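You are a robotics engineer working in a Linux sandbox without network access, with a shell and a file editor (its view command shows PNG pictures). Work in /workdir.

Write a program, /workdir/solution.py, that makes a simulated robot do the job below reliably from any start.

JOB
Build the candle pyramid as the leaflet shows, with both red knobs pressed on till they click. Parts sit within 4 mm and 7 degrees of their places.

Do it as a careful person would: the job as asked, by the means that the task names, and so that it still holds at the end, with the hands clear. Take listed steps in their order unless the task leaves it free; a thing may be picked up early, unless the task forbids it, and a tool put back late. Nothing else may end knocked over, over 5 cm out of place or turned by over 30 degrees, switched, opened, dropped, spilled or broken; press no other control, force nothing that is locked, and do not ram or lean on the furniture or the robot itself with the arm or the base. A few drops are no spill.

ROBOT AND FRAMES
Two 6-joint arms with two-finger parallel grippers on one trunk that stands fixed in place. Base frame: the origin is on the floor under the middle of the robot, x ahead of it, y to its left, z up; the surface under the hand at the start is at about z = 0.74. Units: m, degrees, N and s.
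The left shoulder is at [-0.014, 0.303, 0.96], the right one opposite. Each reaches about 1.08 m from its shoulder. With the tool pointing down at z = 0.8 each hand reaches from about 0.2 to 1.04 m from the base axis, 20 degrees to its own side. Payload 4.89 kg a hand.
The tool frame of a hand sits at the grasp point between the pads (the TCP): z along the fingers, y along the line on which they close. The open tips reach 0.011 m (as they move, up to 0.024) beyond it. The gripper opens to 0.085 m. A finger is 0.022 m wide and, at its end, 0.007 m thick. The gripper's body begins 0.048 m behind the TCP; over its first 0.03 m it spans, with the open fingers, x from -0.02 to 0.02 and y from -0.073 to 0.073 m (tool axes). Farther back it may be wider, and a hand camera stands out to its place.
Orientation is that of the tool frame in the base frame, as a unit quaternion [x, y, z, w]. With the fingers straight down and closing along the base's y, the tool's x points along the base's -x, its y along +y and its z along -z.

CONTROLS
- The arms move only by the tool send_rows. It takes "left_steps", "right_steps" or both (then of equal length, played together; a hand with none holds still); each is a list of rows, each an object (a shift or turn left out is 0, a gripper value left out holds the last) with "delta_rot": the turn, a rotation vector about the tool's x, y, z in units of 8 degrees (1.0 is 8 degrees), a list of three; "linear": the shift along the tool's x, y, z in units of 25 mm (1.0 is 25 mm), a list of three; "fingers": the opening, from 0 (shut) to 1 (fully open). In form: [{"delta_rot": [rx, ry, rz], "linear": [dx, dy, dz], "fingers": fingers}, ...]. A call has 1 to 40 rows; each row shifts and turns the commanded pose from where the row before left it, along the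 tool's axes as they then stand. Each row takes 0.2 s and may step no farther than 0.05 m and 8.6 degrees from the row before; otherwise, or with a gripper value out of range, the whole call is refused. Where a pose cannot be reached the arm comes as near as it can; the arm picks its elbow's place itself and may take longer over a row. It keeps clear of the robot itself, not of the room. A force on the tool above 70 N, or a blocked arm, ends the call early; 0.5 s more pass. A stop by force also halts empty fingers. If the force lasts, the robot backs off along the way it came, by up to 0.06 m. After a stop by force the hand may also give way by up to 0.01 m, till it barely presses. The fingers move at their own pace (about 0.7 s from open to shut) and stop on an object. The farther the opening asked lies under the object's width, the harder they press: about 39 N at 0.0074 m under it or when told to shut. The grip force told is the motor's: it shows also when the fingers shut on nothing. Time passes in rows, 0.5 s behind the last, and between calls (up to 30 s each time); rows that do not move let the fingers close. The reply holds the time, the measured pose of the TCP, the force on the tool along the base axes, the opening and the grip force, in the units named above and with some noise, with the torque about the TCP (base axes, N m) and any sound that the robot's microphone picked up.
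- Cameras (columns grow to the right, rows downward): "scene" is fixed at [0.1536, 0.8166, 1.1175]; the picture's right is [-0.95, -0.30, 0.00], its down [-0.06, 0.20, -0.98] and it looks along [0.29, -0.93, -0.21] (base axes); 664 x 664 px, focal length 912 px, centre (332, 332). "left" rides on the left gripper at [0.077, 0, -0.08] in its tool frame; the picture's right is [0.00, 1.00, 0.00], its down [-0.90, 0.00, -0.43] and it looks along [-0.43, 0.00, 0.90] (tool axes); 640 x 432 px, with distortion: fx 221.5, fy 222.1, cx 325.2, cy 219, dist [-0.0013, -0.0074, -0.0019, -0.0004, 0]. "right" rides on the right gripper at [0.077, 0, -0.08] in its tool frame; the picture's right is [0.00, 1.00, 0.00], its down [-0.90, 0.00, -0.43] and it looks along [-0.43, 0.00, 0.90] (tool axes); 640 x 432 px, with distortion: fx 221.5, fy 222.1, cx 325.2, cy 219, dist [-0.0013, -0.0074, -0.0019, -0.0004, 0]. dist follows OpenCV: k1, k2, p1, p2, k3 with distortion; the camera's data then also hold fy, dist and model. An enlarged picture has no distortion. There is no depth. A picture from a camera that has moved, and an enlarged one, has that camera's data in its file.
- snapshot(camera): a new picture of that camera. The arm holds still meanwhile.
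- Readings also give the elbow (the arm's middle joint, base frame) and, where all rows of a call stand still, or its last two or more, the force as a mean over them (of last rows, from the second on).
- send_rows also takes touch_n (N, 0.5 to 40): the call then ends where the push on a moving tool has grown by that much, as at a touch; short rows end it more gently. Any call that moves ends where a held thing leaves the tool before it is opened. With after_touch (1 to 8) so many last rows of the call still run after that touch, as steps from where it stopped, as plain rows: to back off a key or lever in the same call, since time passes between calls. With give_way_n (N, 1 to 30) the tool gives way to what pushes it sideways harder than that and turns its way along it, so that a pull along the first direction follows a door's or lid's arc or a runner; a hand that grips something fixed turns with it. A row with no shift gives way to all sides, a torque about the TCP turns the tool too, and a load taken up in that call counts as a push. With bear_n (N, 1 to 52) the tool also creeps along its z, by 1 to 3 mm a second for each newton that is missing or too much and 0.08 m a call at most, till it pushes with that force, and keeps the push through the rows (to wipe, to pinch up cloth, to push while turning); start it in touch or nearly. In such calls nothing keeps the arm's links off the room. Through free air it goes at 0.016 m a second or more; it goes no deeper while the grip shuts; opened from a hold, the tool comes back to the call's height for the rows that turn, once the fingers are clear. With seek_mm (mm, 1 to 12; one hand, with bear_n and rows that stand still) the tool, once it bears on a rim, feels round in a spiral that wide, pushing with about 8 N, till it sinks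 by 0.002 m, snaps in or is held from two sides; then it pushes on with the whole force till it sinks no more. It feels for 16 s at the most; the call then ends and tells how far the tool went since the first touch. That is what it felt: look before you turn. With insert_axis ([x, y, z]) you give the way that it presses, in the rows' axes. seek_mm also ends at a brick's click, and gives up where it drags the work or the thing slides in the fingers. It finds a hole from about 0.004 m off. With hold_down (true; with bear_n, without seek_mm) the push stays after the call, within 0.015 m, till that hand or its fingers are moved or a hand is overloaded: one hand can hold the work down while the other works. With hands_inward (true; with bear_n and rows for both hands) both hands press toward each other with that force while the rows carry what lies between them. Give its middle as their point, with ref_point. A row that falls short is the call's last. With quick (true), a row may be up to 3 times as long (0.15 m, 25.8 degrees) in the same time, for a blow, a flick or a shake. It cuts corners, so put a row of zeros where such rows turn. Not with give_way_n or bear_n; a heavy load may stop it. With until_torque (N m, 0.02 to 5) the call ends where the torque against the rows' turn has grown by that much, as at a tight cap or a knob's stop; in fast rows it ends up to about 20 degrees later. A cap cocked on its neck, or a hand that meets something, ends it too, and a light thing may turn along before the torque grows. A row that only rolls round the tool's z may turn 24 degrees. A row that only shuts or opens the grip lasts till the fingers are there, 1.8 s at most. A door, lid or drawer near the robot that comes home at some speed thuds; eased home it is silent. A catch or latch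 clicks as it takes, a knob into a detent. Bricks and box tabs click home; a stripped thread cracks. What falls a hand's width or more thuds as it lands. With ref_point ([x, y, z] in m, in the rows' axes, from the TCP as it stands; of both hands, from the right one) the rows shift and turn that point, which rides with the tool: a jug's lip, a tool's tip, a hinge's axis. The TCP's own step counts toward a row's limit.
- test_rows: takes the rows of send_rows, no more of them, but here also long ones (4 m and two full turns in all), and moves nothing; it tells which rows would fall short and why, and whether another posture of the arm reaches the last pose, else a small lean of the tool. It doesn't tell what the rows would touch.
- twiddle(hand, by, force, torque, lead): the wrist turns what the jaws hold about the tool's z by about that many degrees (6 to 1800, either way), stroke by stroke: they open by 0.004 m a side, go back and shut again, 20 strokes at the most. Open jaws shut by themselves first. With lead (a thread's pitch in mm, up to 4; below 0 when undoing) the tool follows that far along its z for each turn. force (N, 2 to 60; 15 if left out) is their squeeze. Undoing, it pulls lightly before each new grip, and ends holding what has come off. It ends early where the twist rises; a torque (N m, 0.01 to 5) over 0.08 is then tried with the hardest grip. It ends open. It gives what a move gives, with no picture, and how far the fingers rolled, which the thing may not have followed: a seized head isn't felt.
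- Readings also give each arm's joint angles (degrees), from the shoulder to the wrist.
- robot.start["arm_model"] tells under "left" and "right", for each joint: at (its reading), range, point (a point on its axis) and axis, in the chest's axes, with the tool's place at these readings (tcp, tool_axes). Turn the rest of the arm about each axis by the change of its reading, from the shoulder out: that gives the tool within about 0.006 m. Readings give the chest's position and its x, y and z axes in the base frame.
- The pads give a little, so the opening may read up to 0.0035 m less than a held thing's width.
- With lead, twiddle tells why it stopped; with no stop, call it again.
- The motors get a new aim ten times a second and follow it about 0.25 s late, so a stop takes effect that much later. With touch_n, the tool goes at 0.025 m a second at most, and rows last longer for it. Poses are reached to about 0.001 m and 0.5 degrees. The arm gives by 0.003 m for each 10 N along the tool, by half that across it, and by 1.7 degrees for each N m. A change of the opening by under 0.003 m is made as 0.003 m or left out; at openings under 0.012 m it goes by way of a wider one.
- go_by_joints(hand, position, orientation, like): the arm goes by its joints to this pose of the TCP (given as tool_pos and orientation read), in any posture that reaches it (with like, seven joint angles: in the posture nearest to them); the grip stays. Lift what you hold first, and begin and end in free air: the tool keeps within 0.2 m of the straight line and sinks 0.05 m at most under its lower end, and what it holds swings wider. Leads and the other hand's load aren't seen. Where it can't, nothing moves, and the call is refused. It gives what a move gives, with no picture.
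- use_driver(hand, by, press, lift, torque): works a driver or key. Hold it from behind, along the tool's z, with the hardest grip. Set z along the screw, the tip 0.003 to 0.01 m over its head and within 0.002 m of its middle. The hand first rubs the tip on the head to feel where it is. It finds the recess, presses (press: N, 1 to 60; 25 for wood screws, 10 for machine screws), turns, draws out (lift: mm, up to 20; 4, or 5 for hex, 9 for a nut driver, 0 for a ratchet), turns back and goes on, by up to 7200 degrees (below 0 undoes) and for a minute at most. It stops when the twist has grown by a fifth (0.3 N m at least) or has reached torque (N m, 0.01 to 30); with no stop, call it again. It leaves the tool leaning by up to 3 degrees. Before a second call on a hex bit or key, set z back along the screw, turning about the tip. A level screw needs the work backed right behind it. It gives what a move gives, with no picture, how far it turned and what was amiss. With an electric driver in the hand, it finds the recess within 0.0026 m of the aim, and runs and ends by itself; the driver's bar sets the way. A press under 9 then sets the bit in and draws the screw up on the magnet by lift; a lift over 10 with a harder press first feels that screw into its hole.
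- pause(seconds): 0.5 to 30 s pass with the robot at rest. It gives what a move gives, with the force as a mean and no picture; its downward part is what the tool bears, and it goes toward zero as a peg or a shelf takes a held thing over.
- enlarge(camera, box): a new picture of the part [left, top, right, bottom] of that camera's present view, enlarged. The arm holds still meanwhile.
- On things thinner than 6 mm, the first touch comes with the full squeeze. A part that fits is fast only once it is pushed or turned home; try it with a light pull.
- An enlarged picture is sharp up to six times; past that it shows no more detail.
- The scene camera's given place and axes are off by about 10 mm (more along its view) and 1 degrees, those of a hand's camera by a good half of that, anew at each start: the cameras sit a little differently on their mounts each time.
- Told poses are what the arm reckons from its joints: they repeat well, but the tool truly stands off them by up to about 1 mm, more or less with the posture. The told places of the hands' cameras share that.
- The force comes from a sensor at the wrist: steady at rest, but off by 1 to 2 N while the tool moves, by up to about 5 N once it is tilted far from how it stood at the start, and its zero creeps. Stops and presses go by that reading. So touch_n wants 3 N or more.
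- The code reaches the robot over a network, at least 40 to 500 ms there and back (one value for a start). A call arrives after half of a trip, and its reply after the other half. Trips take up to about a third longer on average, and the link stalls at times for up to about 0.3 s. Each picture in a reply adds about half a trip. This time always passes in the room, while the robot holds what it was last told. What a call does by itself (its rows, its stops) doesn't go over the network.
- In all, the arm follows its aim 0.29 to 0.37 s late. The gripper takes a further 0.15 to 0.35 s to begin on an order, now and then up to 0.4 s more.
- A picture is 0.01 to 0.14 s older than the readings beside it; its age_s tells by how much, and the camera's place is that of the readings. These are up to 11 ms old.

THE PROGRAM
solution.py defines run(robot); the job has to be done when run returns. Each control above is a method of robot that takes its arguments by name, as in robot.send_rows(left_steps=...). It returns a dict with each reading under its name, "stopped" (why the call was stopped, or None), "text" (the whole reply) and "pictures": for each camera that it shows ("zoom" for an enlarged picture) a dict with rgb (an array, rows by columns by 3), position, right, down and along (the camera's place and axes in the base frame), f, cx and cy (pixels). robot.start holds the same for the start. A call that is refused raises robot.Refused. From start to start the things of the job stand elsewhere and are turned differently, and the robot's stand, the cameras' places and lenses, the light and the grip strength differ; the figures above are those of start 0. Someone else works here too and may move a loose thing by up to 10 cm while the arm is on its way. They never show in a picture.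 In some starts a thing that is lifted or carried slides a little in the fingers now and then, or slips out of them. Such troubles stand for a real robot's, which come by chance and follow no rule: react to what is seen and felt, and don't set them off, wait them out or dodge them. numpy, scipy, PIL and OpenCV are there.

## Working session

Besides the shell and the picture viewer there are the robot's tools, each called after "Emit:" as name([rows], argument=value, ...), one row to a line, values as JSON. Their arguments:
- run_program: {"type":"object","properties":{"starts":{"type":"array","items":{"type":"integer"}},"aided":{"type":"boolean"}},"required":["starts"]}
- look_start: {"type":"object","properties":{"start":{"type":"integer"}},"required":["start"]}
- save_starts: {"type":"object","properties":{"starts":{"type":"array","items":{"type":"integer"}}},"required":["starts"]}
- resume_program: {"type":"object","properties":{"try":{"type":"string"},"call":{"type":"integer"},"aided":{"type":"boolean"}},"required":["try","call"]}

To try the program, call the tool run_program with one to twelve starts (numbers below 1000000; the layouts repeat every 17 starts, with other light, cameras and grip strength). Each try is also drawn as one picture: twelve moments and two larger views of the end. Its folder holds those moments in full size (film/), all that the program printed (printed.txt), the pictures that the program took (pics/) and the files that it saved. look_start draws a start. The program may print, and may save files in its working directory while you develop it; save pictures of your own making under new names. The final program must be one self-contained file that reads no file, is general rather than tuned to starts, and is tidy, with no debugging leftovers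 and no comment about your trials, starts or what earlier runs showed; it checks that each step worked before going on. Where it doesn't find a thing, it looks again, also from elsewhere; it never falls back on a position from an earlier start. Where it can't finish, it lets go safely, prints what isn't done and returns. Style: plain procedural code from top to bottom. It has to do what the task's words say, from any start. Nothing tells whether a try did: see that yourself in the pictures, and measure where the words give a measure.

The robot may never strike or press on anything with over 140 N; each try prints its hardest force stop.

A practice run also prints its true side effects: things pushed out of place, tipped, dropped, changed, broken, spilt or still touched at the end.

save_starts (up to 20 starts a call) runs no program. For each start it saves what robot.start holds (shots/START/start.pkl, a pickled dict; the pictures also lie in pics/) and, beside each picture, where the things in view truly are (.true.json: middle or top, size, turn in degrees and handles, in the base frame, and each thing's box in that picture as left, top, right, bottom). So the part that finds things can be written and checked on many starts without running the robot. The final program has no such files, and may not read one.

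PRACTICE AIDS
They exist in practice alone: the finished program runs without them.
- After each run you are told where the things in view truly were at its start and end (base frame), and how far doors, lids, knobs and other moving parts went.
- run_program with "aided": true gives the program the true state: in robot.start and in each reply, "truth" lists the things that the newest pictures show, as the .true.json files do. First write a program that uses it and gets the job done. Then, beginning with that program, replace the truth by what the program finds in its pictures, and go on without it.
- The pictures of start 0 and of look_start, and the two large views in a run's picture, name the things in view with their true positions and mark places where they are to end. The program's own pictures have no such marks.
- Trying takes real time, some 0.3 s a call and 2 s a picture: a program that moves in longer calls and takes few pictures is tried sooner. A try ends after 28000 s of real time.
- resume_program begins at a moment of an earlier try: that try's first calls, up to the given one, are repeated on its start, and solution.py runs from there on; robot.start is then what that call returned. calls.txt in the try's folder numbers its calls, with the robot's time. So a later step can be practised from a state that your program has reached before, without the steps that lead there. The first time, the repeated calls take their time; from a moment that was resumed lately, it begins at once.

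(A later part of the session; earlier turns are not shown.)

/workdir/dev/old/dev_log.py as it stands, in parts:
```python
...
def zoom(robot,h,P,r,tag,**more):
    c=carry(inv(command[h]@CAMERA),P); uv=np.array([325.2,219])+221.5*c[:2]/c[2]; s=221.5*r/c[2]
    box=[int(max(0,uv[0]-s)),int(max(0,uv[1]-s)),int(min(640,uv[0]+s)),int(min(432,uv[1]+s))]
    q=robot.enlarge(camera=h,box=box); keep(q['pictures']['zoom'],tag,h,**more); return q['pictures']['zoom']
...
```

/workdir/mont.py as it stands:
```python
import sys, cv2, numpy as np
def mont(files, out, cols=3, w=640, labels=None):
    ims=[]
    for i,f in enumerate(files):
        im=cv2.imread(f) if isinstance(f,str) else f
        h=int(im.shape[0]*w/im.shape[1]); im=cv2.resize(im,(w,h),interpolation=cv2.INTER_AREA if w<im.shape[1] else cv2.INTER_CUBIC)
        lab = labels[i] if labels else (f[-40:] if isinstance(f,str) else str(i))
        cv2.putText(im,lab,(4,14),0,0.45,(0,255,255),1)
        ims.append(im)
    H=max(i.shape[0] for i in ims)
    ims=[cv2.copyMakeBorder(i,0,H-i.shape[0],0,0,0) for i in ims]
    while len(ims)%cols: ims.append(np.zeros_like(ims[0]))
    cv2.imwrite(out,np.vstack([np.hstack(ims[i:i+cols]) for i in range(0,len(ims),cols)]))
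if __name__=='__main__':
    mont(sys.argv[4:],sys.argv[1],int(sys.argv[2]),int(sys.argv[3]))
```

Emit:
run_program(starts=[1013,1014,1015,1016,1017,1018,1019,1020,1021,1022,1023,1024])

```text
start 1013: the program ran to its end; ended at 1411 s after 892 calls; force stops 0; side effects: none; picture: runs/070_start1013/film.png
truly, at the start (base frame, m): pyramid base middle [0.642, 0.056, 0.751], turned -33.0 degrees; thin candle middle [0.436, 0.244, 0.778], turned -47.0 degrees; thin candle middle [0.484, 0.193, 0.778], turned -47.0 degrees; thin candle middle [0.476, 0.283, 0.778], turned -47.0 degrees; thin candle middle [0.524, 0.232, 0.778], turned -47.0 degrees; turned pillar middle [0.5, 0.34, 0.814], turned -47.0 degrees; turned pillar middle [0.583, 0.253, 0.814], turned -47.0 degrees; wooden tree middle [0.324, 0.158, 0.751], turned -32.0 degrees; wooden snowman middle [0.518, 0.07, 0.751], turned -152.0 degrees; thin spindle middle [0.542, 0.296, 0.817], turned -47.0 degrees; white turntable middle [0.771, -0.131, 0.767], turned -45.0 degrees; green beam middle [0.741, -0.218, 0.764], turned -45.0 degrees; vane wheel middle [0.977, -0.187, 0.778], turned -90.0 degrees; round knob middle [0.821, -0.23, 0.768], turned 135.0 degrees; round knob middle [0.855, -0.331, 0.768], turned -101.0 degrees; green t-shirt middle [0.614, 0.416, 0.775], its own corners (two of the hem, then the upper outer ends) [[0.56, 0.332, 0.742], [0.634, 0.386, 0.741], [0.715, 0.417, 0.741], [0.521, 0.461, 0.741]], the middle of its top edge [0.655, 0.512, 0.748], 22% lying open
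truly, at the end (base frame, m): pyramid base middle [0.642, 0.056, 0.751], turned -32.0 degrees; thin candle middle [0.626, 0.126, 0.781], turned -61.0 degrees; thin candle middle [0.712, 0.072, 0.781], turned -61.0 degrees; thin candle middle [0.572, 0.04, 0.781], turned -75.0 degrees; thin candle middle [0.658, -0.014, 0.781], turned -76.0 degrees; turned pillar middle [0.701, 0.019, 0.816], turned -67.0 degrees; turned pillar middle [0.583, 0.093, 0.816], turned -76.0 degrees; wooden tree middle [0.623, 0.029, 0.791], turned 77.0 degrees; wooden snowman middle [0.66, 0.084, 0.791], turned -130.0 degrees; thin spindle middle [0.641, 0.056, 0.841], turned -65.0 degrees; white turntable middle [0.642, 0.056, 0.771], turned -34.0 degrees; green beam middle [0.642, 0.056, 0.866], turned -32.0 degrees; vane wheel middle [0.642, 0.056, 0.917], turned -68.0 degrees; round knob middle [0.583, 0.093, 0.883], turned 163.0 degrees; round knob middle [0.701, 0.019, 0.883], turned -72.0 degrees; green t-shirt middle [0.614, 0.416, 0.775], its own corners (two of the hem, then the upper outer ends) [[0.56, 0.332, 0.742], [0.634, 0.386, 0.741], [0.715, 0.417, 0.741], [0.521, 0.461, 0.741]], the middle of its top edge [0.655, 0.512, 0.748], 22% lying open
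The pyramid is built.

start 1014: the program ran to its end; ended at 2694 s after 1697 calls; force stops 0; side effects: none; picture: runs/070_start1014/film.png
truly, at the start (base frame, m): pyramid base middle [0.746, 0.06, 0.751], turned 56.0 degrees; thin candle middle [0.484, 0.216, 0.778], turned -57.0 degrees; thin candle middle [0.523, 0.157, 0.778], turned -57.0 degrees; thin candle middle [0.531, 0.247, 0.778], turned -57.0 degrees; thin candle middle [0.57, 0.188, 0.778], turned -57.0 degrees; turned pillar middle [0.565, 0.299, 0.814], turned -57.0 degrees; turned pillar middle [0.631, 0.199, 0.814], turned -57.0 degrees; wooden tree middle [0.567, 0.066, 0.751], turned 32.0 degrees; wooden snowman middle [0.374, 0.109, 0.751], turned -51.0 degrees; thin spindle middle [0.598, 0.249, 0.817], turned -57.0 degrees; white turntable middle [0.827, -0.141, 0.767], turned -45.0 degrees; green beam middle [0.797, -0.228, 0.764], turned -45.0 degrees; vane wheel middle [1.044, -0.199, 0.778], turned -128.0 degrees; round knob middle [0.955, -0.1, 0.768], turned -23.0 degrees; round knob middle [0.873, -0.32, 0.768], turned -139.0 degrees; green t-shirt middle [0.685, 0.416, 0.775], its own corners (two of the hem, then the upper outer ends) [[0.631, 0.332, 0.742], [0.705, 0.386, 0.741], [0.786, 0.417, 0.741], [0.592, 0.461, 0.741]], the middle of its top edge [0.726, 0.512, 0.748], 22% lying open
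truly, at the end (base frame, m): pyramid base middle [0.745, 0.06, 0.751], turned 56.0 degrees; thin candle middle [0.759, -0.01, 0.781], turned -88.0 degrees; thin candle middle [0.815, 0.074, 0.781], turned -73.0 degrees; thin candle middle [0.731, 0.131, 0.781], turned -73.0 degrees; thin candle middle [0.674, 0.047, 0.781], turned -72.0 degrees; turned pillar middle [0.706, 0.002, 0.816], turned -88.0 degrees; turned pillar middle [0.784, 0.119, 0.816], turned -49.0 degrees; wooden tree middle [0.718, 0.079, 0.791], turned 107.0 degrees; wooden snowman middle [0.772, 0.042, 0.791], turned 155.0 degrees; thin spindle middle [0.745, 0.06, 0.841], turned -79.0 degrees; white turntable middle [0.745, 0.06, 0.771], turned -125.0 degrees; green beam middle [0.745, 0.061, 0.866], turned 56.0 degrees; vane wheel middle [1.043, -0.198, 0.778], turned -128.0 degrees; round knob middle [0.963, -0.097, 0.77], turned -55.0 degrees; round knob middle [0.705, 0.002, 0.883], turned -110.0 degrees; green t-shirt middle [0.685, 0.416, 0.775], its own corners (two of the hem, then the upper outer ends) [[0.631, 0.332, 0.742], [0.705, 0.386, 0.741], [0.786, 0.417, 0.741], [0.592, 0.461, 0.741]], the middle of its top edge [0.726, 0.512, 0.748], 22% lying open
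Setback: the base is not where it was.
Setback: the base is not where it was.
Setback: the base is not where it was.
Setback: the snowman does not go in.
Setback: the snowman is not in its seat.
Setback: the fingers did not get round the snowman.
Setback: the right arm did not get there: None.
Setback: the right arm did not get there: None.
Setback: the fingers did not get round the knob.
Setback: the right arm did not get there: None.
Setback: the fingers did not get round the knob.
Setback: the knob has slid too far in the fingers.
Not done: knob not in place, wheel not in place, beam askew.

start 1015: the program ran to its end; ended at 1182 s after 819 calls; force stops 0; side effects: none; picture: runs/070_start1015/film.png
truly, at the start (base frame, m): pyramid base middle [0.627, 0.047, 0.751], turned 151.0 degrees; thin candle middle [0.415, 0.21, 0.778], turned -45.0 degrees; thin candle middle [0.465, 0.161, 0.778], turned -45.0 degrees; thin candle middle [0.455, 0.25, 0.778], turned -45.0 degrees; thin candle middle [0.504, 0.2, 0.778], turned -45.0 degrees; turned pillar middle [0.477, 0.308, 0.814], turned -45.0 degrees; turned pillar middle [0.562, 0.223, 0.814], turned -45.0 degrees; wooden tree middle [0.299, 0.136, 0.751], turned -37.0 degrees; wooden snowman middle [0.346, 0.081, 0.751], turned 163.0 degrees; thin spindle middle [0.52, 0.265, 0.817], turned -45.0 degrees; white turntable middle [0.763, -0.14, 0.767], turned -46.0 degrees; green beam middle [0.732, -0.227, 0.764], turned -46.0 degrees; vane wheel middle [0.908, -0.162, 0.778], turned -46.0 degrees; round knob middle [0.811, -0.24, 0.768], turned 134.0 degrees; round knob middle [0.854, -0.282, 0.768], turned 134.0 degrees; green t-shirt middle [0.614, 0.416, 0.775], its own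 corners (two of the hem, then the upper outer ends) [[0.56, 0.332, 0.742], [0.634, 0.386, 0.741], [0.715, 0.417, 0.741], [0.521, 0.461, 0.741]], the middle of its top edge [0.655, 0.512, 0.748], 22% lying open
truly, at the end (base frame, m): pyramid base middle [0.627, 0.046, 0.751], turned 151.0 degrees; thin candle middle [0.607, 0.116, 0.78], turned -56.0 degrees; thin candle middle [0.696, 0.066, 0.781], turned -31.0 degrees; thin candle middle [0.647, -0.023, 0.781], turned -62.0 degrees; thin candle middle [0.558, 0.026, 0.781], turned -46.0 degrees; turned pillar middle [0.688, 0.013, 0.816], turned -86.0 degrees; turned pillar middle [0.566, 0.08, 0.816], turned -47.0 degrees; wooden tree middle [0.609, 0.019, 0.791], turned 84.0 degrees; thin spindle middle [0.627, 0.047, 0.841], turned -61.0 degrees; white turntable middle [0.627, 0.047, 0.771], turned -31.0 degrees; green beam middle [0.627, 0.046, 0.866], turned -28.0 degrees; vane wheel middle [0.627, 0.046, 0.917], turned -28.0 degrees; round knob middle [0.688, 0.013, 0.883], turned 151.0 degrees; round knob middle [0.566, 0.08, 0.883], turned 166.0 degrees; green t-shirt middle [0.614, 0.416, 0.775], its own corners (two of the hem, then the upper outer ends) [[0.56, 0.332, 0.742], [0.634, 0.386, 0.741], [0.715, 0.417, 0.741], [0.521, 0.461, 0.741]], the middle of its top edge [0.655, 0.512, 0.748], 22% lying open; small peg board middle [0.46, 0.205, 0.749], turned -45.0 degrees
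The pyramid is built.

start 1016: the program ran to its end; ended at 1550 s after 799 calls; force stops 0; side effects: none; picture: runs/070_start1016/film.png
truly, at the start (base frame, m): pyramid base middle [0.483, -0.324, 0.751], turned 46.0 degrees; thin candle middle [0.427, -0.048, 0.778], turned -85.0 degrees; thin candle middle [0.433, -0.118, 0.778], turned -85.0 degrees; thin candle middle [0.483, -0.043, 0.778], turned -85.0 degrees; thin candle middle [0.488, -0.113, 0.778], turned -85.0 degrees; turned pillar middle [0.538, -0.014, 0.814], turned -85.0 degrees; turned pillar middle [0.547, -0.133, 0.814], turned -85.0 degrees; wooden tree middle [0.37, -0.052, 0.778], turned -85.0 degrees; wooden snowman middle [0.376, -0.122, 0.777], turned -85.0 degrees; thin spindle middle [0.542, -0.074, 0.817], turned -85.0 degrees; white turntable middle [0.435, -0.535, 0.767], turned -90.0 degrees; green beam middle [0.352, -0.575, 0.764], turned -90.0 degrees; vane wheel middle [0.523, -0.652, 0.778], turned -90.0 degrees; round knob middle [0.415, -0.658, 0.768], turned -15.0 degrees; round knob middle [0.356, -0.711, 0.768], turned 115.0 degrees; small peg board middle [0.458, -0.08, 0.749], turned -85.0 degrees
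truly, at the end (base frame, m): pyramid base middle [0.482, -0.324, 0.751], turned 46.0 degrees; thin candle middle [0.484, -0.396, 0.781], turned -142.0 degrees; thin candle middle [0.554, -0.322, 0.781], turned -103.0 degrees; thin candle middle [0.41, -0.325, 0.781], turned -102.0 degrees; thin candle middle [0.481, -0.251, 0.781], turned -88.0 degrees; turned pillar middle [0.434, -0.374, 0.816], turned -118.0 degrees; turned pillar middle [0.531, -0.273, 0.816], turned -112.0 degrees; wooden tree middle [0.459, -0.3, 0.791], turned -123.0 degrees; wooden snowman middle [0.506, -0.347, 0.791], turned -107.0 degrees; thin spindle middle [0.483, -0.324, 0.841], turned -114.0 degrees; white turntable middle [0.482, -0.324, 0.771], turned -135.0 degrees; green beam middle [0.483, -0.324, 0.866], turned 46.0 degrees; vane wheel middle [0.483, -0.324, 0.917], turned -62.0 degrees; round knob middle [0.531, -0.273, 0.883], turned 31.0 degrees; round knob middle [0.434, -0.374, 0.883], turned 161.0 degrees; large peg board middle [0.47, -0.605, 0.749], turned -90.0 degrees
The pyramid is built.

start 1017: the program ran to its end; ended at 1631 s after 920 calls; force stops 0; side effects: none; picture: runs/070_start1017/film.png
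truly, at the start (base frame, m): pyramid base middle [0.668, 0.152, 0.751], turned -115.0 degrees; thin candle middle [0.448, 0.322, 0.778], turned -53.0 degrees; thin candle middle [0.49, 0.266, 0.778], turned -53.0 degrees; thin candle middle [0.493, 0.355, 0.778], turned -53.0 degrees; thin candle middle [0.535, 0.299, 0.778], turned -53.0 degrees; turned pillar middle [0.524, 0.409, 0.814], turned -53.0 degrees; turned pillar middle [0.596, 0.313, 0.814], turned -53.0 degrees; wooden tree middle [0.403, 0.288, 0.778], turned -53.0 degrees; wooden snowman middle [0.525, 0.146, 0.751], turned 41.0 degrees; thin spindle middle [0.56, 0.361, 0.817], turned -53.0 degrees; white turntable middle [0.792, -0.035, 0.767], turned -45.0 degrees; green beam middle [0.762, -0.122, 0.764], turned -45.0 degrees; vane wheel middle [1.002, -0.081, 0.778], turned 46.0 degrees; round knob middle [0.841, -0.134, 0.768], turned 135.0 degrees; round knob middle [0.868, -0.241, 0.768], turned 129.0 degrees; green t-shirt middle [0.65, 0.522, 0.775], its own corners (two of the hem, then the upper outer ends) [[0.596, 0.438, 0.742], [0.669, 0.492, 0.741], [0.75, 0.523, 0.741], [0.556, 0.567, 0.741]], the middle of its top edge [0.691, 0.618, 0.748], 22% lying open
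truly, at the end (base frame, m): pyramid base middle [0.668, 0.153, 0.751], turned -114.0 degrees; thin candle middle [0.694, 0.085, 0.781], turned -65.0 degrees; thin candle middle [0.642, 0.22, 0.781], turned -52.0 degrees; thin candle middle [0.601, 0.127, 0.781], turned -50.0 degrees; thin candle middle [0.736, 0.179, 0.781], turned -51.0 degrees; turned pillar middle [0.696, 0.217, 0.816], turned -90.0 degrees; turned pillar middle [0.64, 0.089, 0.816], turned -51.0 degrees; wooden tree middle [0.638, 0.166, 0.791], turned -70.0 degrees; wooden snowman middle [0.699, 0.139, 0.791], turned 29.0 degrees; thin spindle middle [0.668, 0.153, 0.841], turned -77.0 degrees; white turntable middle [0.668, 0.152, 0.771], turned -114.0 degrees; green beam middle [0.668, 0.153, 0.866], turned 66.0 degrees; vane wheel middle [0.668, 0.153, 0.917], turned 66.0 degrees; round knob middle [0.696, 0.217, 0.883], turned 156.0 degrees; round knob middle [0.64, 0.089, 0.883], turned 165.0 degrees; green t-shirt middle [0.65, 0.522, 0.775], its own corners (two of the hem, then the upper outer ends) [[0.596, 0.438, 0.742], [0.669, 0.492, 0.741], [0.75, 0.523, 0.741], [0.556, 0.567, 0.741]], the middle of its top edge [0.691, 0.618, 0.748], 22% lying open
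Setback: the fingers did not get round the beam.
The pyramid is built.

start 1018: the program ran to its end; ended at 1645 s after 1014 calls; force stops 0; side effects: none; picture: runs/070_start1018/film.png
truly, at the start (base frame, m): pyramid base middle [0.631, 0.053, 0.751], turned -127.0 degrees; thin candle middle [0.419, 0.212, 0.778], turned -44.0 degrees; thin candle middle [0.469, 0.164, 0.778], turned -44.0 degrees; thin candle middle [0.457, 0.252, 0.778], turned -44.0 degrees; thin candle middle [0.508, 0.204, 0.778], turned -44.0 degrees; turned pillar middle [0.478, 0.311, 0.814], turned -44.0 degrees; turned pillar middle [0.565, 0.228, 0.814], turned -44.0 degrees; wooden tree middle [0.331, 0.276, 0.752], turned 82.0 degrees; wooden snowman middle [0.383, 0.045, 0.751], turned -53.0 degrees; thin spindle middle [0.522, 0.27, 0.817], turned -44.0 degrees; white turntable middle [0.747, -0.143, 0.767], turned -36.0 degrees; green beam middle [0.73, -0.233, 0.764], turned -36.0 degrees; vane wheel middle [0.893, -0.141, 0.778], turned -36.0 degrees; round knob middle [0.81, -0.233, 0.768], turned 144.0 degrees; round knob middle [0.872, -0.298, 0.768], turned -5.0 degrees; green t-shirt middle [0.614, 0.416, 0.775], its own corners (two of the hem, then the upper outer ends) [[0.56, 0.332, 0.742], [0.634, 0.386, 0.741], [0.715, 0.417, 0.741], [0.521, 0.461, 0.741]], the middle of its top edge [0.655, 0.512, 0.748], 22% lying open
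truly, at the end (base frame, m): pyramid base middle [0.63, 0.053, 0.751], turned -127.0 degrees; thin candle middle [0.62, 0.125, 0.781], turned -77.0 degrees; thin candle middle [0.641, -0.018, 0.781], turned -77.0 degrees; thin candle middle [0.559, 0.043, 0.781], turned -66.0 degrees; thin candle middle [0.701, 0.064, 0.781], turned -77.0 degrees; turned pillar middle [0.672, 0.11, 0.816], turned -53.0 degrees; turned pillar middle [0.589, -0.003, 0.816], turned -37.0 degrees; wooden tree middle [0.603, 0.071, 0.791], turned -87.0 degrees; wooden snowman middle [0.658, 0.035, 0.791], turned -130.0 degrees; thin spindle middle [0.631, 0.053, 0.841], turned -48.0 degrees; white turntable middle [0.63, 0.053, 0.771], turned 57.0 degrees; green beam middle [0.631, 0.053, 0.866], turned 54.0 degrees; vane wheel middle [0.631, 0.053, 0.917], turned -19.0 degrees; round knob middle [0.672, 0.11, 0.883], turned 168.0 degrees; round knob middle [0.589, -0.003, 0.883], turned 18.0 degrees; green t-shirt middle [0.614, 0.416, 0.775], its own corners (two of the hem, then the upper outer ends) [[0.56, 0.332, 0.742], [0.634, 0.386, 0.741], [0.715, 0.417, 0.741], [0.521, 0.461, 0.741]], the middle of its top edge [0.655, 0.512, 0.748], 22% lying open
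Setback: the snowman is not in its seat.
Setback: the fingers did not get round the knob.
The pyramid is built.

start 1019: the program ran to its end; ended at 1329 s after 859 calls; force stops 0; side effects: none; picture: runs/070_start1019/film.png
truly, at the start (base frame, m): pyramid base middle [0.65, 0.023, 0.751], turned -45.0 degrees; thin candle middle [0.401, 0.197, 0.778], turned -48.0 degrees; thin candle middle [0.448, 0.144, 0.778], turned -48.0 degrees; thin candle middle [0.443, 0.234, 0.778], turned -48.0 degrees; thin candle middle [0.489, 0.182, 0.778], turned -48.0 degrees; turned pillar middle [0.469, 0.29, 0.814], turned -48.0 degrees; turned pillar middle [0.549, 0.201, 0.814], turned -48.0 degrees; wooden tree middle [0.514, 0.066, 0.752], turned 101.0 degrees; wooden snowman middle [0.301, 0.244, 0.751], turned 37.0 degrees; thin spindle middle [0.509, 0.246, 0.817], turned -48.0 degrees; white turntable middle [0.748, -0.143, 0.767], turned -44.0 degrees; green beam middle [0.719, -0.23, 0.764], turned -44.0 degrees; vane wheel middle [0.915, -0.182, 0.778], turned -133.0 degrees; round knob middle [0.817, -0.321, 0.768], turned -65.0 degrees; round knob middle [0.798, -0.239, 0.768], turned 46.0 degrees; green t-shirt middle [0.614, 0.416, 0.775], its own corners (two of the hem, then the upper outer ends) [[0.56, 0.332, 0.742], [0.634, 0.386, 0.741], [0.715, 0.417, 0.741], [0.521, 0.461, 0.741]], the middle of its top edge [0.655, 0.512, 0.748], 22% lying open
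truly, at the end (base frame, m): pyramid base middle [0.649, 0.023, 0.751], turned -45.0 degrees; thin candle middle [0.649, 0.095, 0.781], turned -75.0 degrees; thin candle middle [0.722, 0.024, 0.781], turned -51.0 degrees; thin candle middle [0.577, 0.023, 0.781], turned -75.0 degrees; thin candle middle [0.65, -0.049, 0.781], turned -90.0 degrees; turned pillar middle [0.6, 0.073, 0.816], turned -51.0 degrees; turned pillar middle [0.7, -0.026, 0.816], turned -52.0 degrees; wooden tree middle [0.626, 0.0, 0.791], turned 45.0 degrees; wooden snowman middle [0.673, 0.046, 0.791], turned 5.0 degrees; thin spindle middle [0.65, 0.023, 0.841], turned -64.0 degrees; white turntable middle [0.65, 0.023, 0.771], turned -46.0 degrees; green beam middle [0.65, 0.024, 0.866], turned -45.0 degrees; vane wheel middle [0.65, 0.024, 0.917], turned -117.0 degrees; round knob middle [0.7, -0.026, 0.883], turned -34.0 degrees; round knob middle [0.6, 0.073, 0.883], turned 77.0 degrees; green t-shirt middle [0.614, 0.416, 0.775], its own corners (two of the hem, then the upper outer ends) [[0.56, 0.332, 0.742], [0.634, 0.386, 0.741], [0.715, 0.417, 0.741], [0.521, 0.461, 0.741]], the middle of its top edge [0.655, 0.512, 0.748], 22% lying open
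The pyramid is built.

start 1020: the program ran to its end; ended at 1263 s after 879 calls; force stops 0; side effects: none; picture: runs/070_start1020/film.png
truly, at the start (base frame, m): pyramid base middle [0.518, -0.315, 0.751], turned 41.0 degrees; thin candle middle [0.442, -0.045, 0.778], turned -90.0 degrees; thin candle middle [0.442, -0.115, 0.778], turned -90.0 degrees; thin candle middle [0.498, -0.045, 0.778], turned -90.0 degrees; thin candle middle [0.498, -0.115, 0.778], turned -90.0 degrees; turned pillar middle [0.555, -0.02, 0.814], turned -90.0 degrees; turned pillar middle [0.555, -0.14, 0.814], turned -90.0 degrees; wooden tree middle [0.302, -0.012, 0.752], turned 87.0 degrees; wooden snowman middle [0.652, -0.155, 0.751], turned 86.0 degrees; thin spindle middle [0.555, -0.08, 0.817], turned -90.0 degrees; white turntable middle [0.435, -0.535, 0.767], turned -90.0 degrees; green beam middle [0.352, -0.575, 0.764], turned -90.0 degrees; vane wheel middle [0.531, -0.691, 0.778], turned 93.0 degrees; round knob middle [0.395, -0.618, 0.768], turned 126.0 degrees; round knob middle [0.345, -0.697, 0.768], turned -114.0 degrees; large peg board middle [0.47, -0.605, 0.749], turned -90.0 degrees
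truly, at the end (base frame, m): pyramid base middle [0.518, -0.314, 0.751], turned 40.0 degrees; thin candle middle [0.513, -0.386, 0.781], turned -152.0 degrees; thin candle middle [0.59, -0.32, 0.781], turned -97.0 degrees; thin candle middle [0.524, -0.242, 0.781], turned -122.0 degrees; thin candle middle [0.446, -0.309, 0.781], turned -99.0 degrees; turned pillar middle [0.465, -0.36, 0.816], turned -136.0 degrees; turned pillar middle [0.572, -0.269, 0.816], turned -109.0 degrees; wooden tree middle [0.497, -0.289, 0.791], turned -113.0 degrees; wooden snowman middle [0.539, -0.34, 0.791], turned 59.0 degrees; thin spindle middle [0.518, -0.315, 0.841], turned -133.0 degrees; white turntable middle [0.518, -0.315, 0.771], turned -141.0 degrees; green beam middle [0.518, -0.315, 0.866], turned 40.0 degrees; vane wheel middle [0.519, -0.315, 0.917], turned 149.0 degrees; round knob middle [0.572, -0.269, 0.883], turned -178.0 degrees; round knob middle [0.465, -0.36, 0.883], turned -58.0 degrees; large peg board middle [0.47, -0.605, 0.749], turned -90.0 degrees
The pyramid is built.

start 1021: the program ran to its end; ended at 1306 s after 856 calls; force stops 0; side effects: none; picture: runs/070_start1021/film.png
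truly, at the start (base frame, m): pyramid base middle [0.639, 0.068, 0.751], turned -53.0 degrees; thin candle middle [0.429, 0.209, 0.778], turned -45.0 degrees; thin candle middle [0.478, 0.159, 0.778], turned -45.0 degrees; thin candle middle [0.469, 0.248, 0.778], turned -45.0 degrees; thin candle middle [0.518, 0.198, 0.778], turned -45.0 degrees; turned pillar middle [0.492, 0.306, 0.814], turned -45.0 degrees; turned pillar middle [0.576, 0.22, 0.814], turned -45.0 degrees; wooden tree middle [0.388, 0.169, 0.778], turned -45.0 degrees; wooden snowman middle [0.437, 0.119, 0.777], turned -45.0 degrees; thin spindle middle [0.534, 0.263, 0.817], turned -45.0 degrees; white turntable middle [0.772, -0.127, 0.767], turned -48.0 degrees; green beam middle [0.737, -0.213, 0.764], turned -48.0 degrees; vane wheel middle [0.968, -0.19, 0.778], turned -121.0 degrees; round knob middle [0.816, -0.229, 0.768], turned 132.0 degrees; round knob middle [0.816, -0.311, 0.768], turned -80.0 degrees; green t-shirt middle [0.614, 0.416, 0.775], its own corners (two of the hem, then the upper outer ends) [[0.56, 0.332, 0.742], [0.634, 0.386, 0.741], [0.715, 0.417, 0.741], [0.521, 0.461, 0.741]], the middle of its top edge [0.655, 0.512, 0.748], 22% lying open
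truly, at the end (base frame, m): pyramid base middle [0.639, 0.068, 0.751], turned -53.0 degrees; thin candle middle [0.649, 0.14, 0.781], turned -65.0 degrees; thin candle middle [0.71, 0.058, 0.781], turned -42.0 degrees; thin candle middle [0.628, -0.003, 0.781], turned -56.0 degrees; thin candle middle [0.567, 0.078, 0.781], turned -41.0 degrees; turned pillar middle [0.681, 0.013, 0.816], turned -57.0 degrees; turned pillar middle [0.596, 0.125, 0.816], turned -41.0 degrees; wooden tree middle [0.613, 0.048, 0.791], turned -44.0 degrees; wooden snowman middle [0.664, 0.089, 0.791], turned -91.0 degrees; thin spindle middle [0.639, 0.069, 0.841], turned -67.0 degrees; white turntable middle [0.638, 0.068, 0.771], turned -51.0 degrees; green beam middle [0.638, 0.068, 0.866], turned -53.0 degrees; vane wheel middle [0.639, 0.068, 0.917], turned -89.0 degrees; round knob middle [0.596, 0.125, 0.883], turned 154.0 degrees; round knob middle [0.681, 0.013, 0.883], turned -57.0 degrees; green t-shirt middle [0.614, 0.416, 0.775], its own corners (two of the hem, then the upper outer ends) [[0.56, 0.332, 0.742], [0.634, 0.386, 0.741], [0.715, 0.417, 0.741], [0.521, 0.461, 0.741]], the middle of its top edge [0.655, 0.512, 0.748], 22% lying open
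The pyramid is built.

start 1022: the program ran to its end; ended at 1466 s after 832 calls; force stops 0; side effects: none; picture: runs/070_start1022/film.png
truly, at the start (base frame, m): pyramid base middle [0.729, 0.023, 0.751], turned -48.0 degrees; thin candle middle [0.521, 0.175, 0.778], turned -45.0 degrees; thin candle middle [0.571, 0.125, 0.778], turned -45.0 degrees; thin candle middle [0.561, 0.214, 0.778], turned -45.0 degrees; thin candle middle [0.61, 0.165, 0.778], turned -45.0 degrees; turned pillar middle [0.583, 0.272, 0.814], turned -45.0 degrees; turned pillar middle [0.668, 0.187, 0.814], turned -45.0 degrees; wooden tree middle [0.497, 0.008, 0.751], turned -58.0 degrees; wooden snowman middle [0.664, 0.111, 0.758], turned 53.0 degrees; thin spindle middle [0.626, 0.23, 0.817], turned -45.0 degrees; white turntable middle [0.865, -0.159, 0.767], turned -38.0 degrees; green beam middle [0.845, -0.248, 0.764], turned -38.0 degrees; vane wheel middle [1.057, -0.205, 0.778], turned 145.0 degrees; round knob middle [0.926, -0.251, 0.768], turned 142.0 degrees; round knob middle [0.953, -0.282, 0.768], turned -46.0 degrees; small peg board middle [0.566, 0.17, 0.749], turned -45.0 degrees
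truly, at the end (base frame, m): pyramid base middle [0.729, 0.022, 0.751], turned -48.0 degrees; thin candle middle [0.801, 0.018, 0.781], turned -51.0 degrees; thin candle middle [0.657, 0.026, 0.781], turned -60.0 degrees; thin candle middle [0.733, 0.094, 0.781], turned -75.0 degrees; thin candle middle [0.725, -0.05, 0.781], turned -51.0 degrees; turned pillar middle [0.682, 0.075, 0.816], turned -51.0 degrees; turned pillar middle [0.775, -0.03, 0.816], turned -51.0 degrees; wooden tree middle [0.703, 0.0, 0.791], turned -162.0 degrees; wooden snowman middle [0.754, 0.043, 0.791], turned 120.0 degrees; thin spindle middle [0.728, 0.022, 0.841], turned -65.0 degrees; white turntable middle [0.729, 0.022, 0.771], turned -50.0 degrees; green beam middle [0.729, 0.023, 0.866], turned -48.0 degrees; vane wheel middle [0.728, 0.023, 0.917], turned 168.0 degrees; round knob middle [0.775, -0.03, 0.883], turned 153.0 degrees; round knob middle [0.682, 0.075, 0.883], turned -19.0 degrees
The pyramid is built.

start 1023: the program ran to its end; ended at 1455 s after 835 calls; force stops 0; side effects: none; picture: runs/070_start1023/film.png
truly, at the start (base frame, m): pyramid base middle [0.751, 0.036, 0.751], turned 139.0 degrees; thin candle middle [0.503, 0.161, 0.778], turned -46.0 degrees; thin candle middle [0.551, 0.111, 0.778], turned -46.0 degrees; thin candle middle [0.543, 0.2, 0.778], turned -46.0 degrees; thin candle middle [0.591, 0.15, 0.778], turned -46.0 degrees; turned pillar middle [0.566, 0.258, 0.814], turned -46.0 degrees; turned pillar middle [0.65, 0.172, 0.814], turned -46.0 degrees; wooden tree middle [0.361, 0.117, 0.751], turned -65.0 degrees; wooden snowman middle [0.511, 0.071, 0.777], turned -46.0 degrees; thin spindle middle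 [0.608, 0.215, 0.817], turned -46.0 degrees; white turntable middle [0.804, -0.187, 0.767], turned -41.0 degrees; green beam middle [0.789, -0.289, 0.764], turned 134.0 degrees; vane wheel middle [0.95, -0.198, 0.778], turned -41.0 degrees; round knob middle [0.86, -0.282, 0.768], turned 139.0 degrees; round knob middle [0.905, -0.322, 0.768], turned 139.0 degrees; green t-shirt middle [0.685, 0.345, 0.775], its own corners (two of the hem, then the upper outer ends) [[0.631, 0.261, 0.742], [0.705, 0.315, 0.741], [0.786, 0.346, 0.741], [0.592, 0.39, 0.741]], the middle of its top edge [0.726, 0.442, 0.748], 22% lying open
truly, at the end (base frame, m): pyramid base middle [0.751, 0.036, 0.751], turned 140.0 degrees; thin candle middle [0.823, 0.041, 0.781], turned -60.0 degrees; thin candle middle [0.746, 0.107, 0.781], turned -44.0 degrees; thin candle middle [0.757, -0.037, 0.781], turned -59.0 degrees; thin candle middle [0.679, 0.03, 0.781], turned -68.0 degrees; turned pillar middle [0.805, -0.01, 0.816], turned -59.0 degrees; turned pillar middle [0.698, 0.081, 0.816], turned -68.0 degrees; wooden tree middle [0.731, 0.01, 0.791], turned 147.0 degrees; wooden snowman middle [0.773, 0.061, 0.791], turned -63.0 degrees; thin spindle middle [0.752, 0.036, 0.841], turned -56.0 degrees; white turntable middle [0.752, 0.036, 0.771], turned -39.0 degrees; green beam middle [0.751, 0.036, 0.866], turned 140.0 degrees; vane wheel middle [0.752, 0.035, 0.917], turned -41.0 degrees; round knob middle [0.698, 0.081, 0.883], turned 158.0 degrees; round knob middle [0.805, -0.01, 0.883], turned 158.0 degrees; green t-shirt middle [0.685, 0.345, 0.775], its own corners (two of the hem, then the upper outer ends) [[0.631, 0.261, 0.742], [0.705, 0.315, 0.741], [0.786, 0.346, 0.741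], [0.592, 0.39, 0.741]], the middle of its top edge [0.726, 0.442, 0.748], 22% lying open
The pyramid is built.

start 1024: the program ran to its end; ended at 1568 s after 940 calls; force stops 0; side effects: none; picture: runs/070_start1024/film.png
truly, at the start (base frame, m): pyramid base middle [0.51, -0.359, 0.751], turned -73.0 degrees; thin candle middle [0.441, -0.095, 0.778], turned -94.0 degrees; thin candle middle [0.436, -0.165, 0.778], turned -94.0 degrees; thin candle middle [0.497, -0.099, 0.778], turned -94.0 degrees; thin candle middle [0.492, -0.168, 0.778], turned -94.0 degrees; turned pillar middle [0.555, -0.077, 0.814], turned -94.0 degrees; turned pillar middle [0.548, -0.197, 0.814], turned -94.0 degrees; wooden tree middle [0.52, -0.001, 0.751], turned -45.0 degrees; wooden snowman middle [0.299, -0.033, 0.751], turned -106.0 degrees; thin spindle middle [0.551, -0.137, 0.817], turned -94.0 degrees; white turntable middle [0.435, -0.585, 0.767], turned -90.0 degrees; green beam middle [0.352, -0.625, 0.764], turned -90.0 degrees; vane wheel middle [0.533, -0.766, 0.778], turned -15.0 degrees; round knob middle [0.4, -0.69, 0.768], turned 90.0 degrees; round knob middle [0.366, -0.773, 0.768], turned -167.0 degrees; small peg board middle [0.467, -0.132, 0.749], turned -94.0 degrees
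truly, at the end (base frame, m): pyramid base middle [0.51, -0.359, 0.751], turned -73.0 degrees; thin candle middle [0.544, -0.296, 0.781], turned -133.0 degrees; thin candle middle [0.574, -0.393, 0.781], turned -110.0 degrees; thin candle middle [0.476, -0.423, 0.781], turned -165.0 degrees; thin candle middle [0.447, -0.326, 0.781], turned -134.0 degrees; turned pillar middle [0.49, -0.293, 0.816], turned -113.0 degrees; turned pillar middle [0.531, -0.427, 0.816], turned -118.0 degrees; wooden tree middle [0.479, -0.37, 0.791], turned 31.0 degrees; wooden snowman middle [0.541, -0.348, 0.791], turned -169.0 degrees; thin spindle middle [0.51, -0.359, 0.841], turned -118.0 degrees; white turntable middle [0.51, -0.359, 0.771], turned -70.0 degrees; green beam middle [0.51, -0.359, 0.866], turned -73.0 degrees; vane wheel middle [0.51, -0.359, 0.917], turned 35.0 degrees; round knob middle [0.531, -0.426, 0.883], turned 122.0 degrees; round knob middle [0.49, -0.293, 0.883], turned -121.0 degrees; large peg board middle [0.47, -0.655, 0.749], turned -90.0 degrees
Setback: the tree slipped out of the fingers.
The pyramid is built.
```

```bash
cd /workdir; P=runs/070_start1015/pics; python3 mont.py v/a.png 5 320 $(ls $P/*zoom.png | sort -V | tail -15); ls runs/070_start1015/film
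```

```text
00_0s.png
01_39s.png
02_77s.png
03_140s.png
04_199s.png
05_282s.png
06_390s.png
07_539s.png
08_740s.png
09_868s.png
10_1016s.png
11_1182s.png
```

View /workdir/v/a.png

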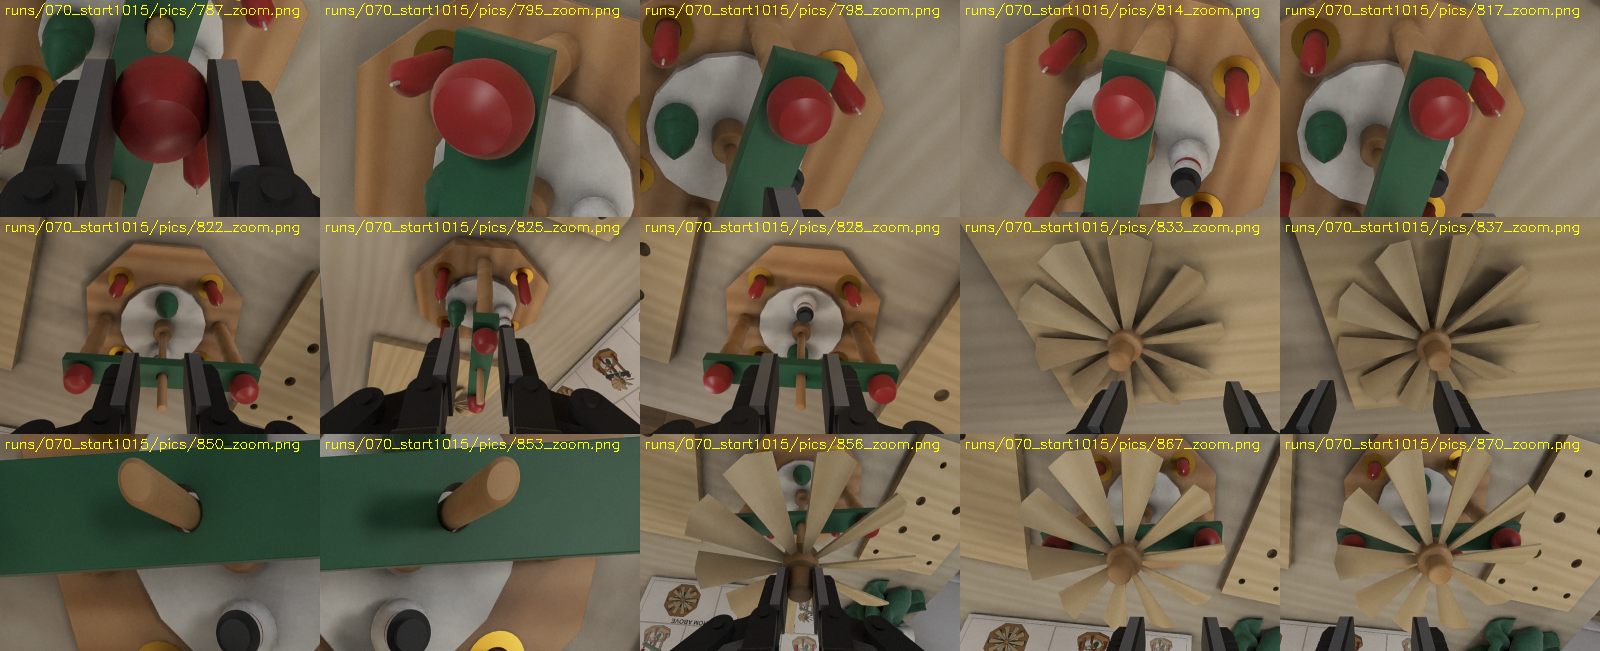

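```bash
cd /workdir; python3 - <<'E'
import glob
from mont import mont
F=sorted(glob.glob('runs/070_start1014/pics/*zoom.png'),key=lambda f:int(f.split('/')[-1].split('_')[0])); print(len(F))
for i in range(0,len(F),80):
    G=F[i:i+80]; mont(G,f'v/b{i//80}.png',10,180,[f.split('/')[-1].split('_')[0] for f in G])
E
```

```text
309
```

View /workdir/v/b0.png

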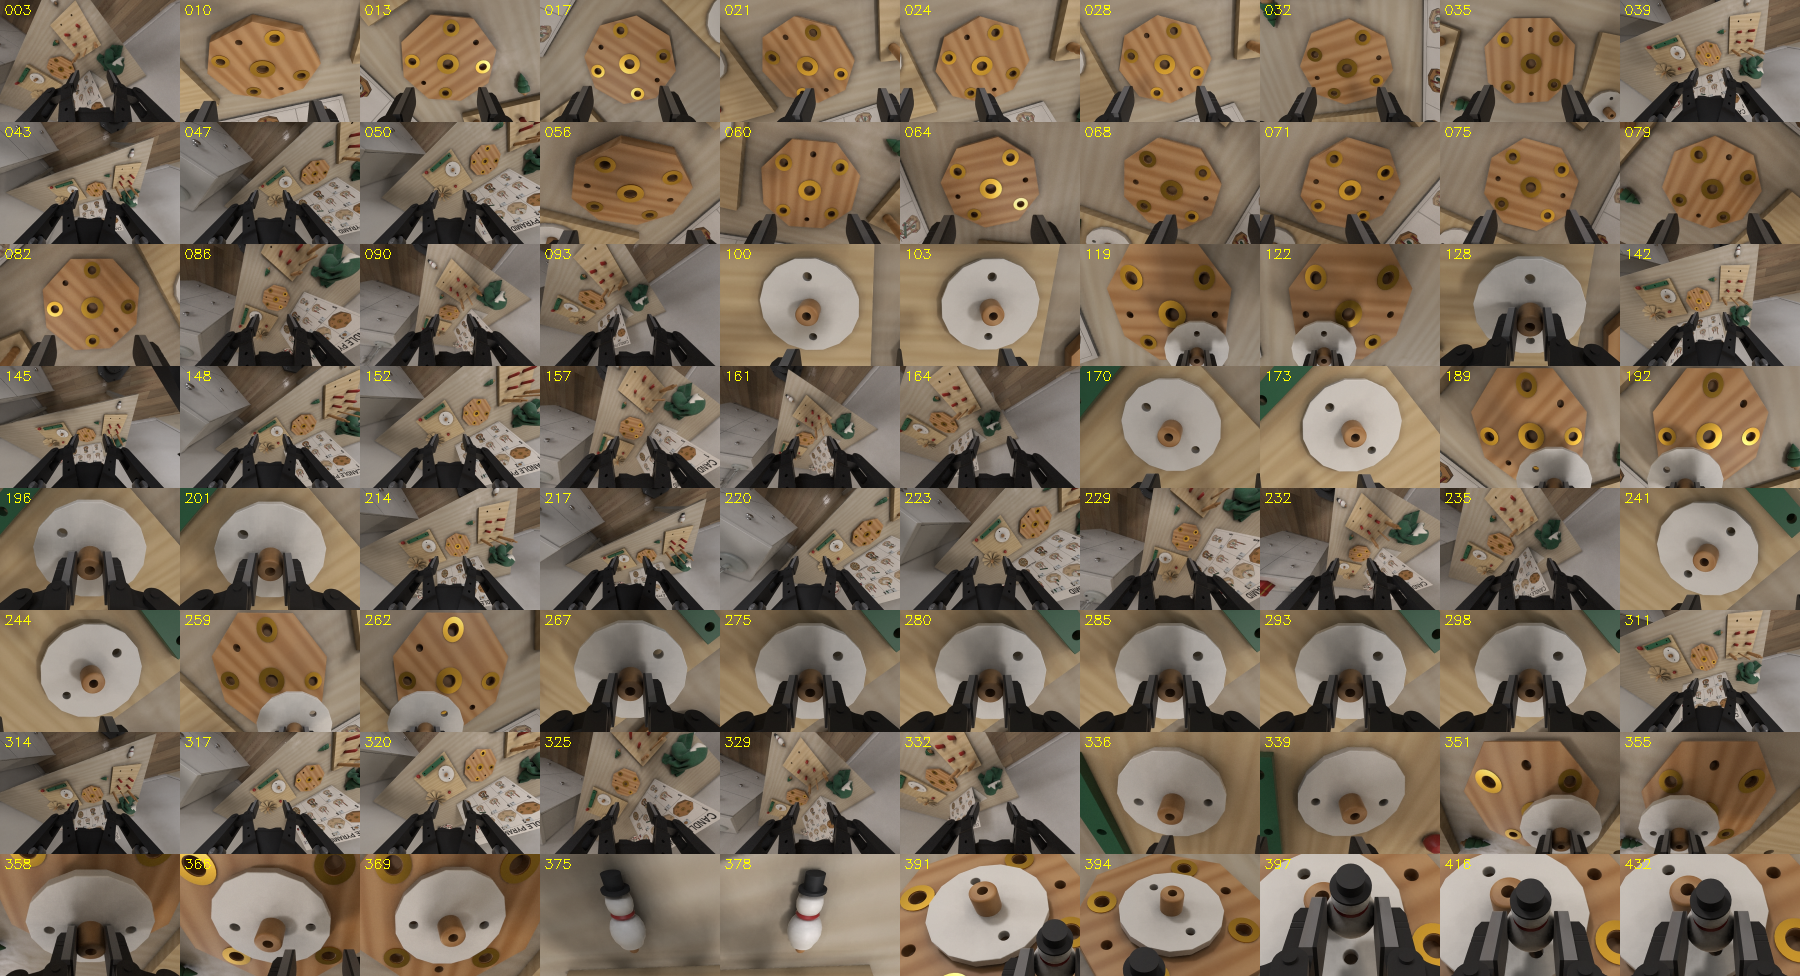

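```bash
cd /workdir/dev; sed -n '/^def as_view/,/^def project/p' d_see.py; sed -n '/^def look(/,/^def [a-z_]*(/p' d_see.py | tail -30; sed -n '/^def test/,$p' c_arm.py; cat ../runs/070_start1014/pics/119_zoom.json; echo; cat ../runs/070_start1014/pics/000_right.json; grep -h -A3 "calib\|mount" ../runs/066_start521/log.txt | head -20
```

```text
def as_view(hand, picture):
    """A picture with its poses. The camera's data are steadier than the tool's reading, but stand off it by a fixed amount."""
    told = rigid(frame(picture['position'], np.column_stack([picture['right'], picture['down'], picture['along']]))) @ inv(CAMERA)
    offsets[hand].append(reading[hand]['pose'] @ inv(told))
    tool = rigid(np.mean(offsets[hand], 0) @ told)
    return dict(hand=hand, told=told, tool=tool, camera=tool @ mount[hand], width=reading[hand]['width'], f=picture['f'],
                centre=np.array([picture['cx'], picture['cy']]) - 0.5, size=np.array(picture['rgb'].shape[1::-1]),
                image=cv2.GaussianBlur(picture['rgb'].astype(np.float32), (0, 0), 0.7) + 8)


def project(view, points):
def look(robot, hand, points=None, thing=None, margin=0.012):
    """An undistorted picture from a hand's camera: all of its view, or enlarged on these points of a thing."""
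    box = ((0, 0), lens[hand]['size']) if points is None else box_round(hand, reading[hand]['pose'], points, margin)
    view = as_view(hand, robot.enlarge(camera=hand, box=np.ravel(box).astype(int).tolist())['pictures']['zoom'])
    view['near'] = depth_map(view, [part for part in parts if part is not thing and (points is not None or 'hand' in part)])
    return view


def foreseen(hand, tool, points, thing):
def test(robot, hand, poses):
    """What the robot says to taking the arm through these poses."""
    stride = len(poses) // 40 + 1
    reply = robot.test_rows(**{hand + '_steps': rows_for(hand, poses[::-stride][::-1])})
    if 'fall short' in reply['text']: log('   test', reply['text'], poses[-1][:3, 3], posture(hand, poses[-1])[:2])
    return reply['text']


def send(robot, hand, poses, width=None, rest=0, **options):
    """Runs the tool through the poses, then through so many rows of rest; tells whether a touch ended it."""
    poses = (poses or [command[hand]]) + (poses or [command[hand]])[-1:] * rest
    for first in range(0, len(poses), 40):
        rows = rows_for(hand, poses[first:first + 40])
        if width is not None and not first:
            rows[0]['fingers'] = min(1.0, width / 0.085)
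        reply = note(robot.send_rows(**{hand + '_steps': rows}, **options))
        goal, part = poses[first + len(rows) - 1], held(hand)
        astray = 'short' in reply['text'] or not options and np.linalg.norm((goal - reading[hand]['pose'])[:3, 3]) > 0.01
        command[hand] = reading[hand]['pose'] if reply['stopped'] or astray else goal
        if astray: log('   astray', (goal - reading[hand]['pose'])[:3, 3] / MM, reply['stopped'])
        if part and (reading[hand]['width'] < 0.003 or 'left the tool' in reply['text']):
            log('   lost', reply['stopped'], reading[hand]['width'], part['pose'][:3, 3], sounds)
            forget(part)
            raise Trouble(f"the {part['kind']} slipped out of the fingers")
        if reply['stopped'] and options:
            return True
        if reply['stopped'] or astray:
            raise Trouble(f"the {hand} arm did not get there: {reply['stopped']}")
    return False


def go(robot, hand, goal, step=0.04, **options):
    return send(robot, hand, route(hand, command[hand], goal, step), **options)


def settle(robot, hand, goal):
    """Brings the tool to a pose near by, till the readings agree with it."""
    go(robot, hand, goal, step=0.02, rest=2)
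    for _ in range(2):
        if apart(goal, reading[hand]['pose']) < 0.5 * MM:
            break
        command[hand] = shifted(goal, 0.75 * (reading[hand]['pose'] - goal)[:3, 3])
        go(robot, hand, goal, rest=2)


def set_fingers(robot, hand, width):
    send(robot, hand, [], width=width, rest=1)
    return reading[hand]['width']
{"position": [0.7409, 0.0144, 0.8975], "right": [-0.558, -0.8298, -0.0007], "down": [-0.7511, 0.5048, 0.4255], "along": [-0.3527, 0.2379, -0.9049], "f": 337.0, "cx": 424.9, "cy": 340.9, "age_s": 0.031}
{"position": [0.5039, -0.1487, 1.0943], "right": [0.001, 1.0, -0.0002], "down": [0.9012, -0.0008, 0.4333], "along": [0.4333, -0.0006, -0.9012], "f": 221.5, "cx": 325.2, "cy": 219.0, "fy": 222.1, "dist": [-0.0013, -0.0074, -0.0019, -0.0004, 0], "model": "radial", "age_s": 0.021}[51|29] mount right 8 [-1.28 -0.6   9.85] [ 0.08 -0.01  0.28] [0.75 0.06 0.77] -123.55 [0.65 0.69 0.66 0.89 0.56 0.65 0.7  0.71]
[59|32] small board 0.67 0.92
[59|32] large board 0.56 0.87
[71|41] overview right [10, 11, 12, 13]
--
[119|67] mount left 8 [ 7.17  1.29 -4.85] [-0.28  0.07 -0.7 ] [0.75 0.07 0.75] -124.68 [3.3  0.91 1.67 1.07 1.81 1.36 1.23 1.07]
[134|76] overview left [22, 23, 24]
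[134|76]   find base 0.88 0.89 [0.74 0.06 0.76] -123.87
[134|76] leaflet 0.79
```

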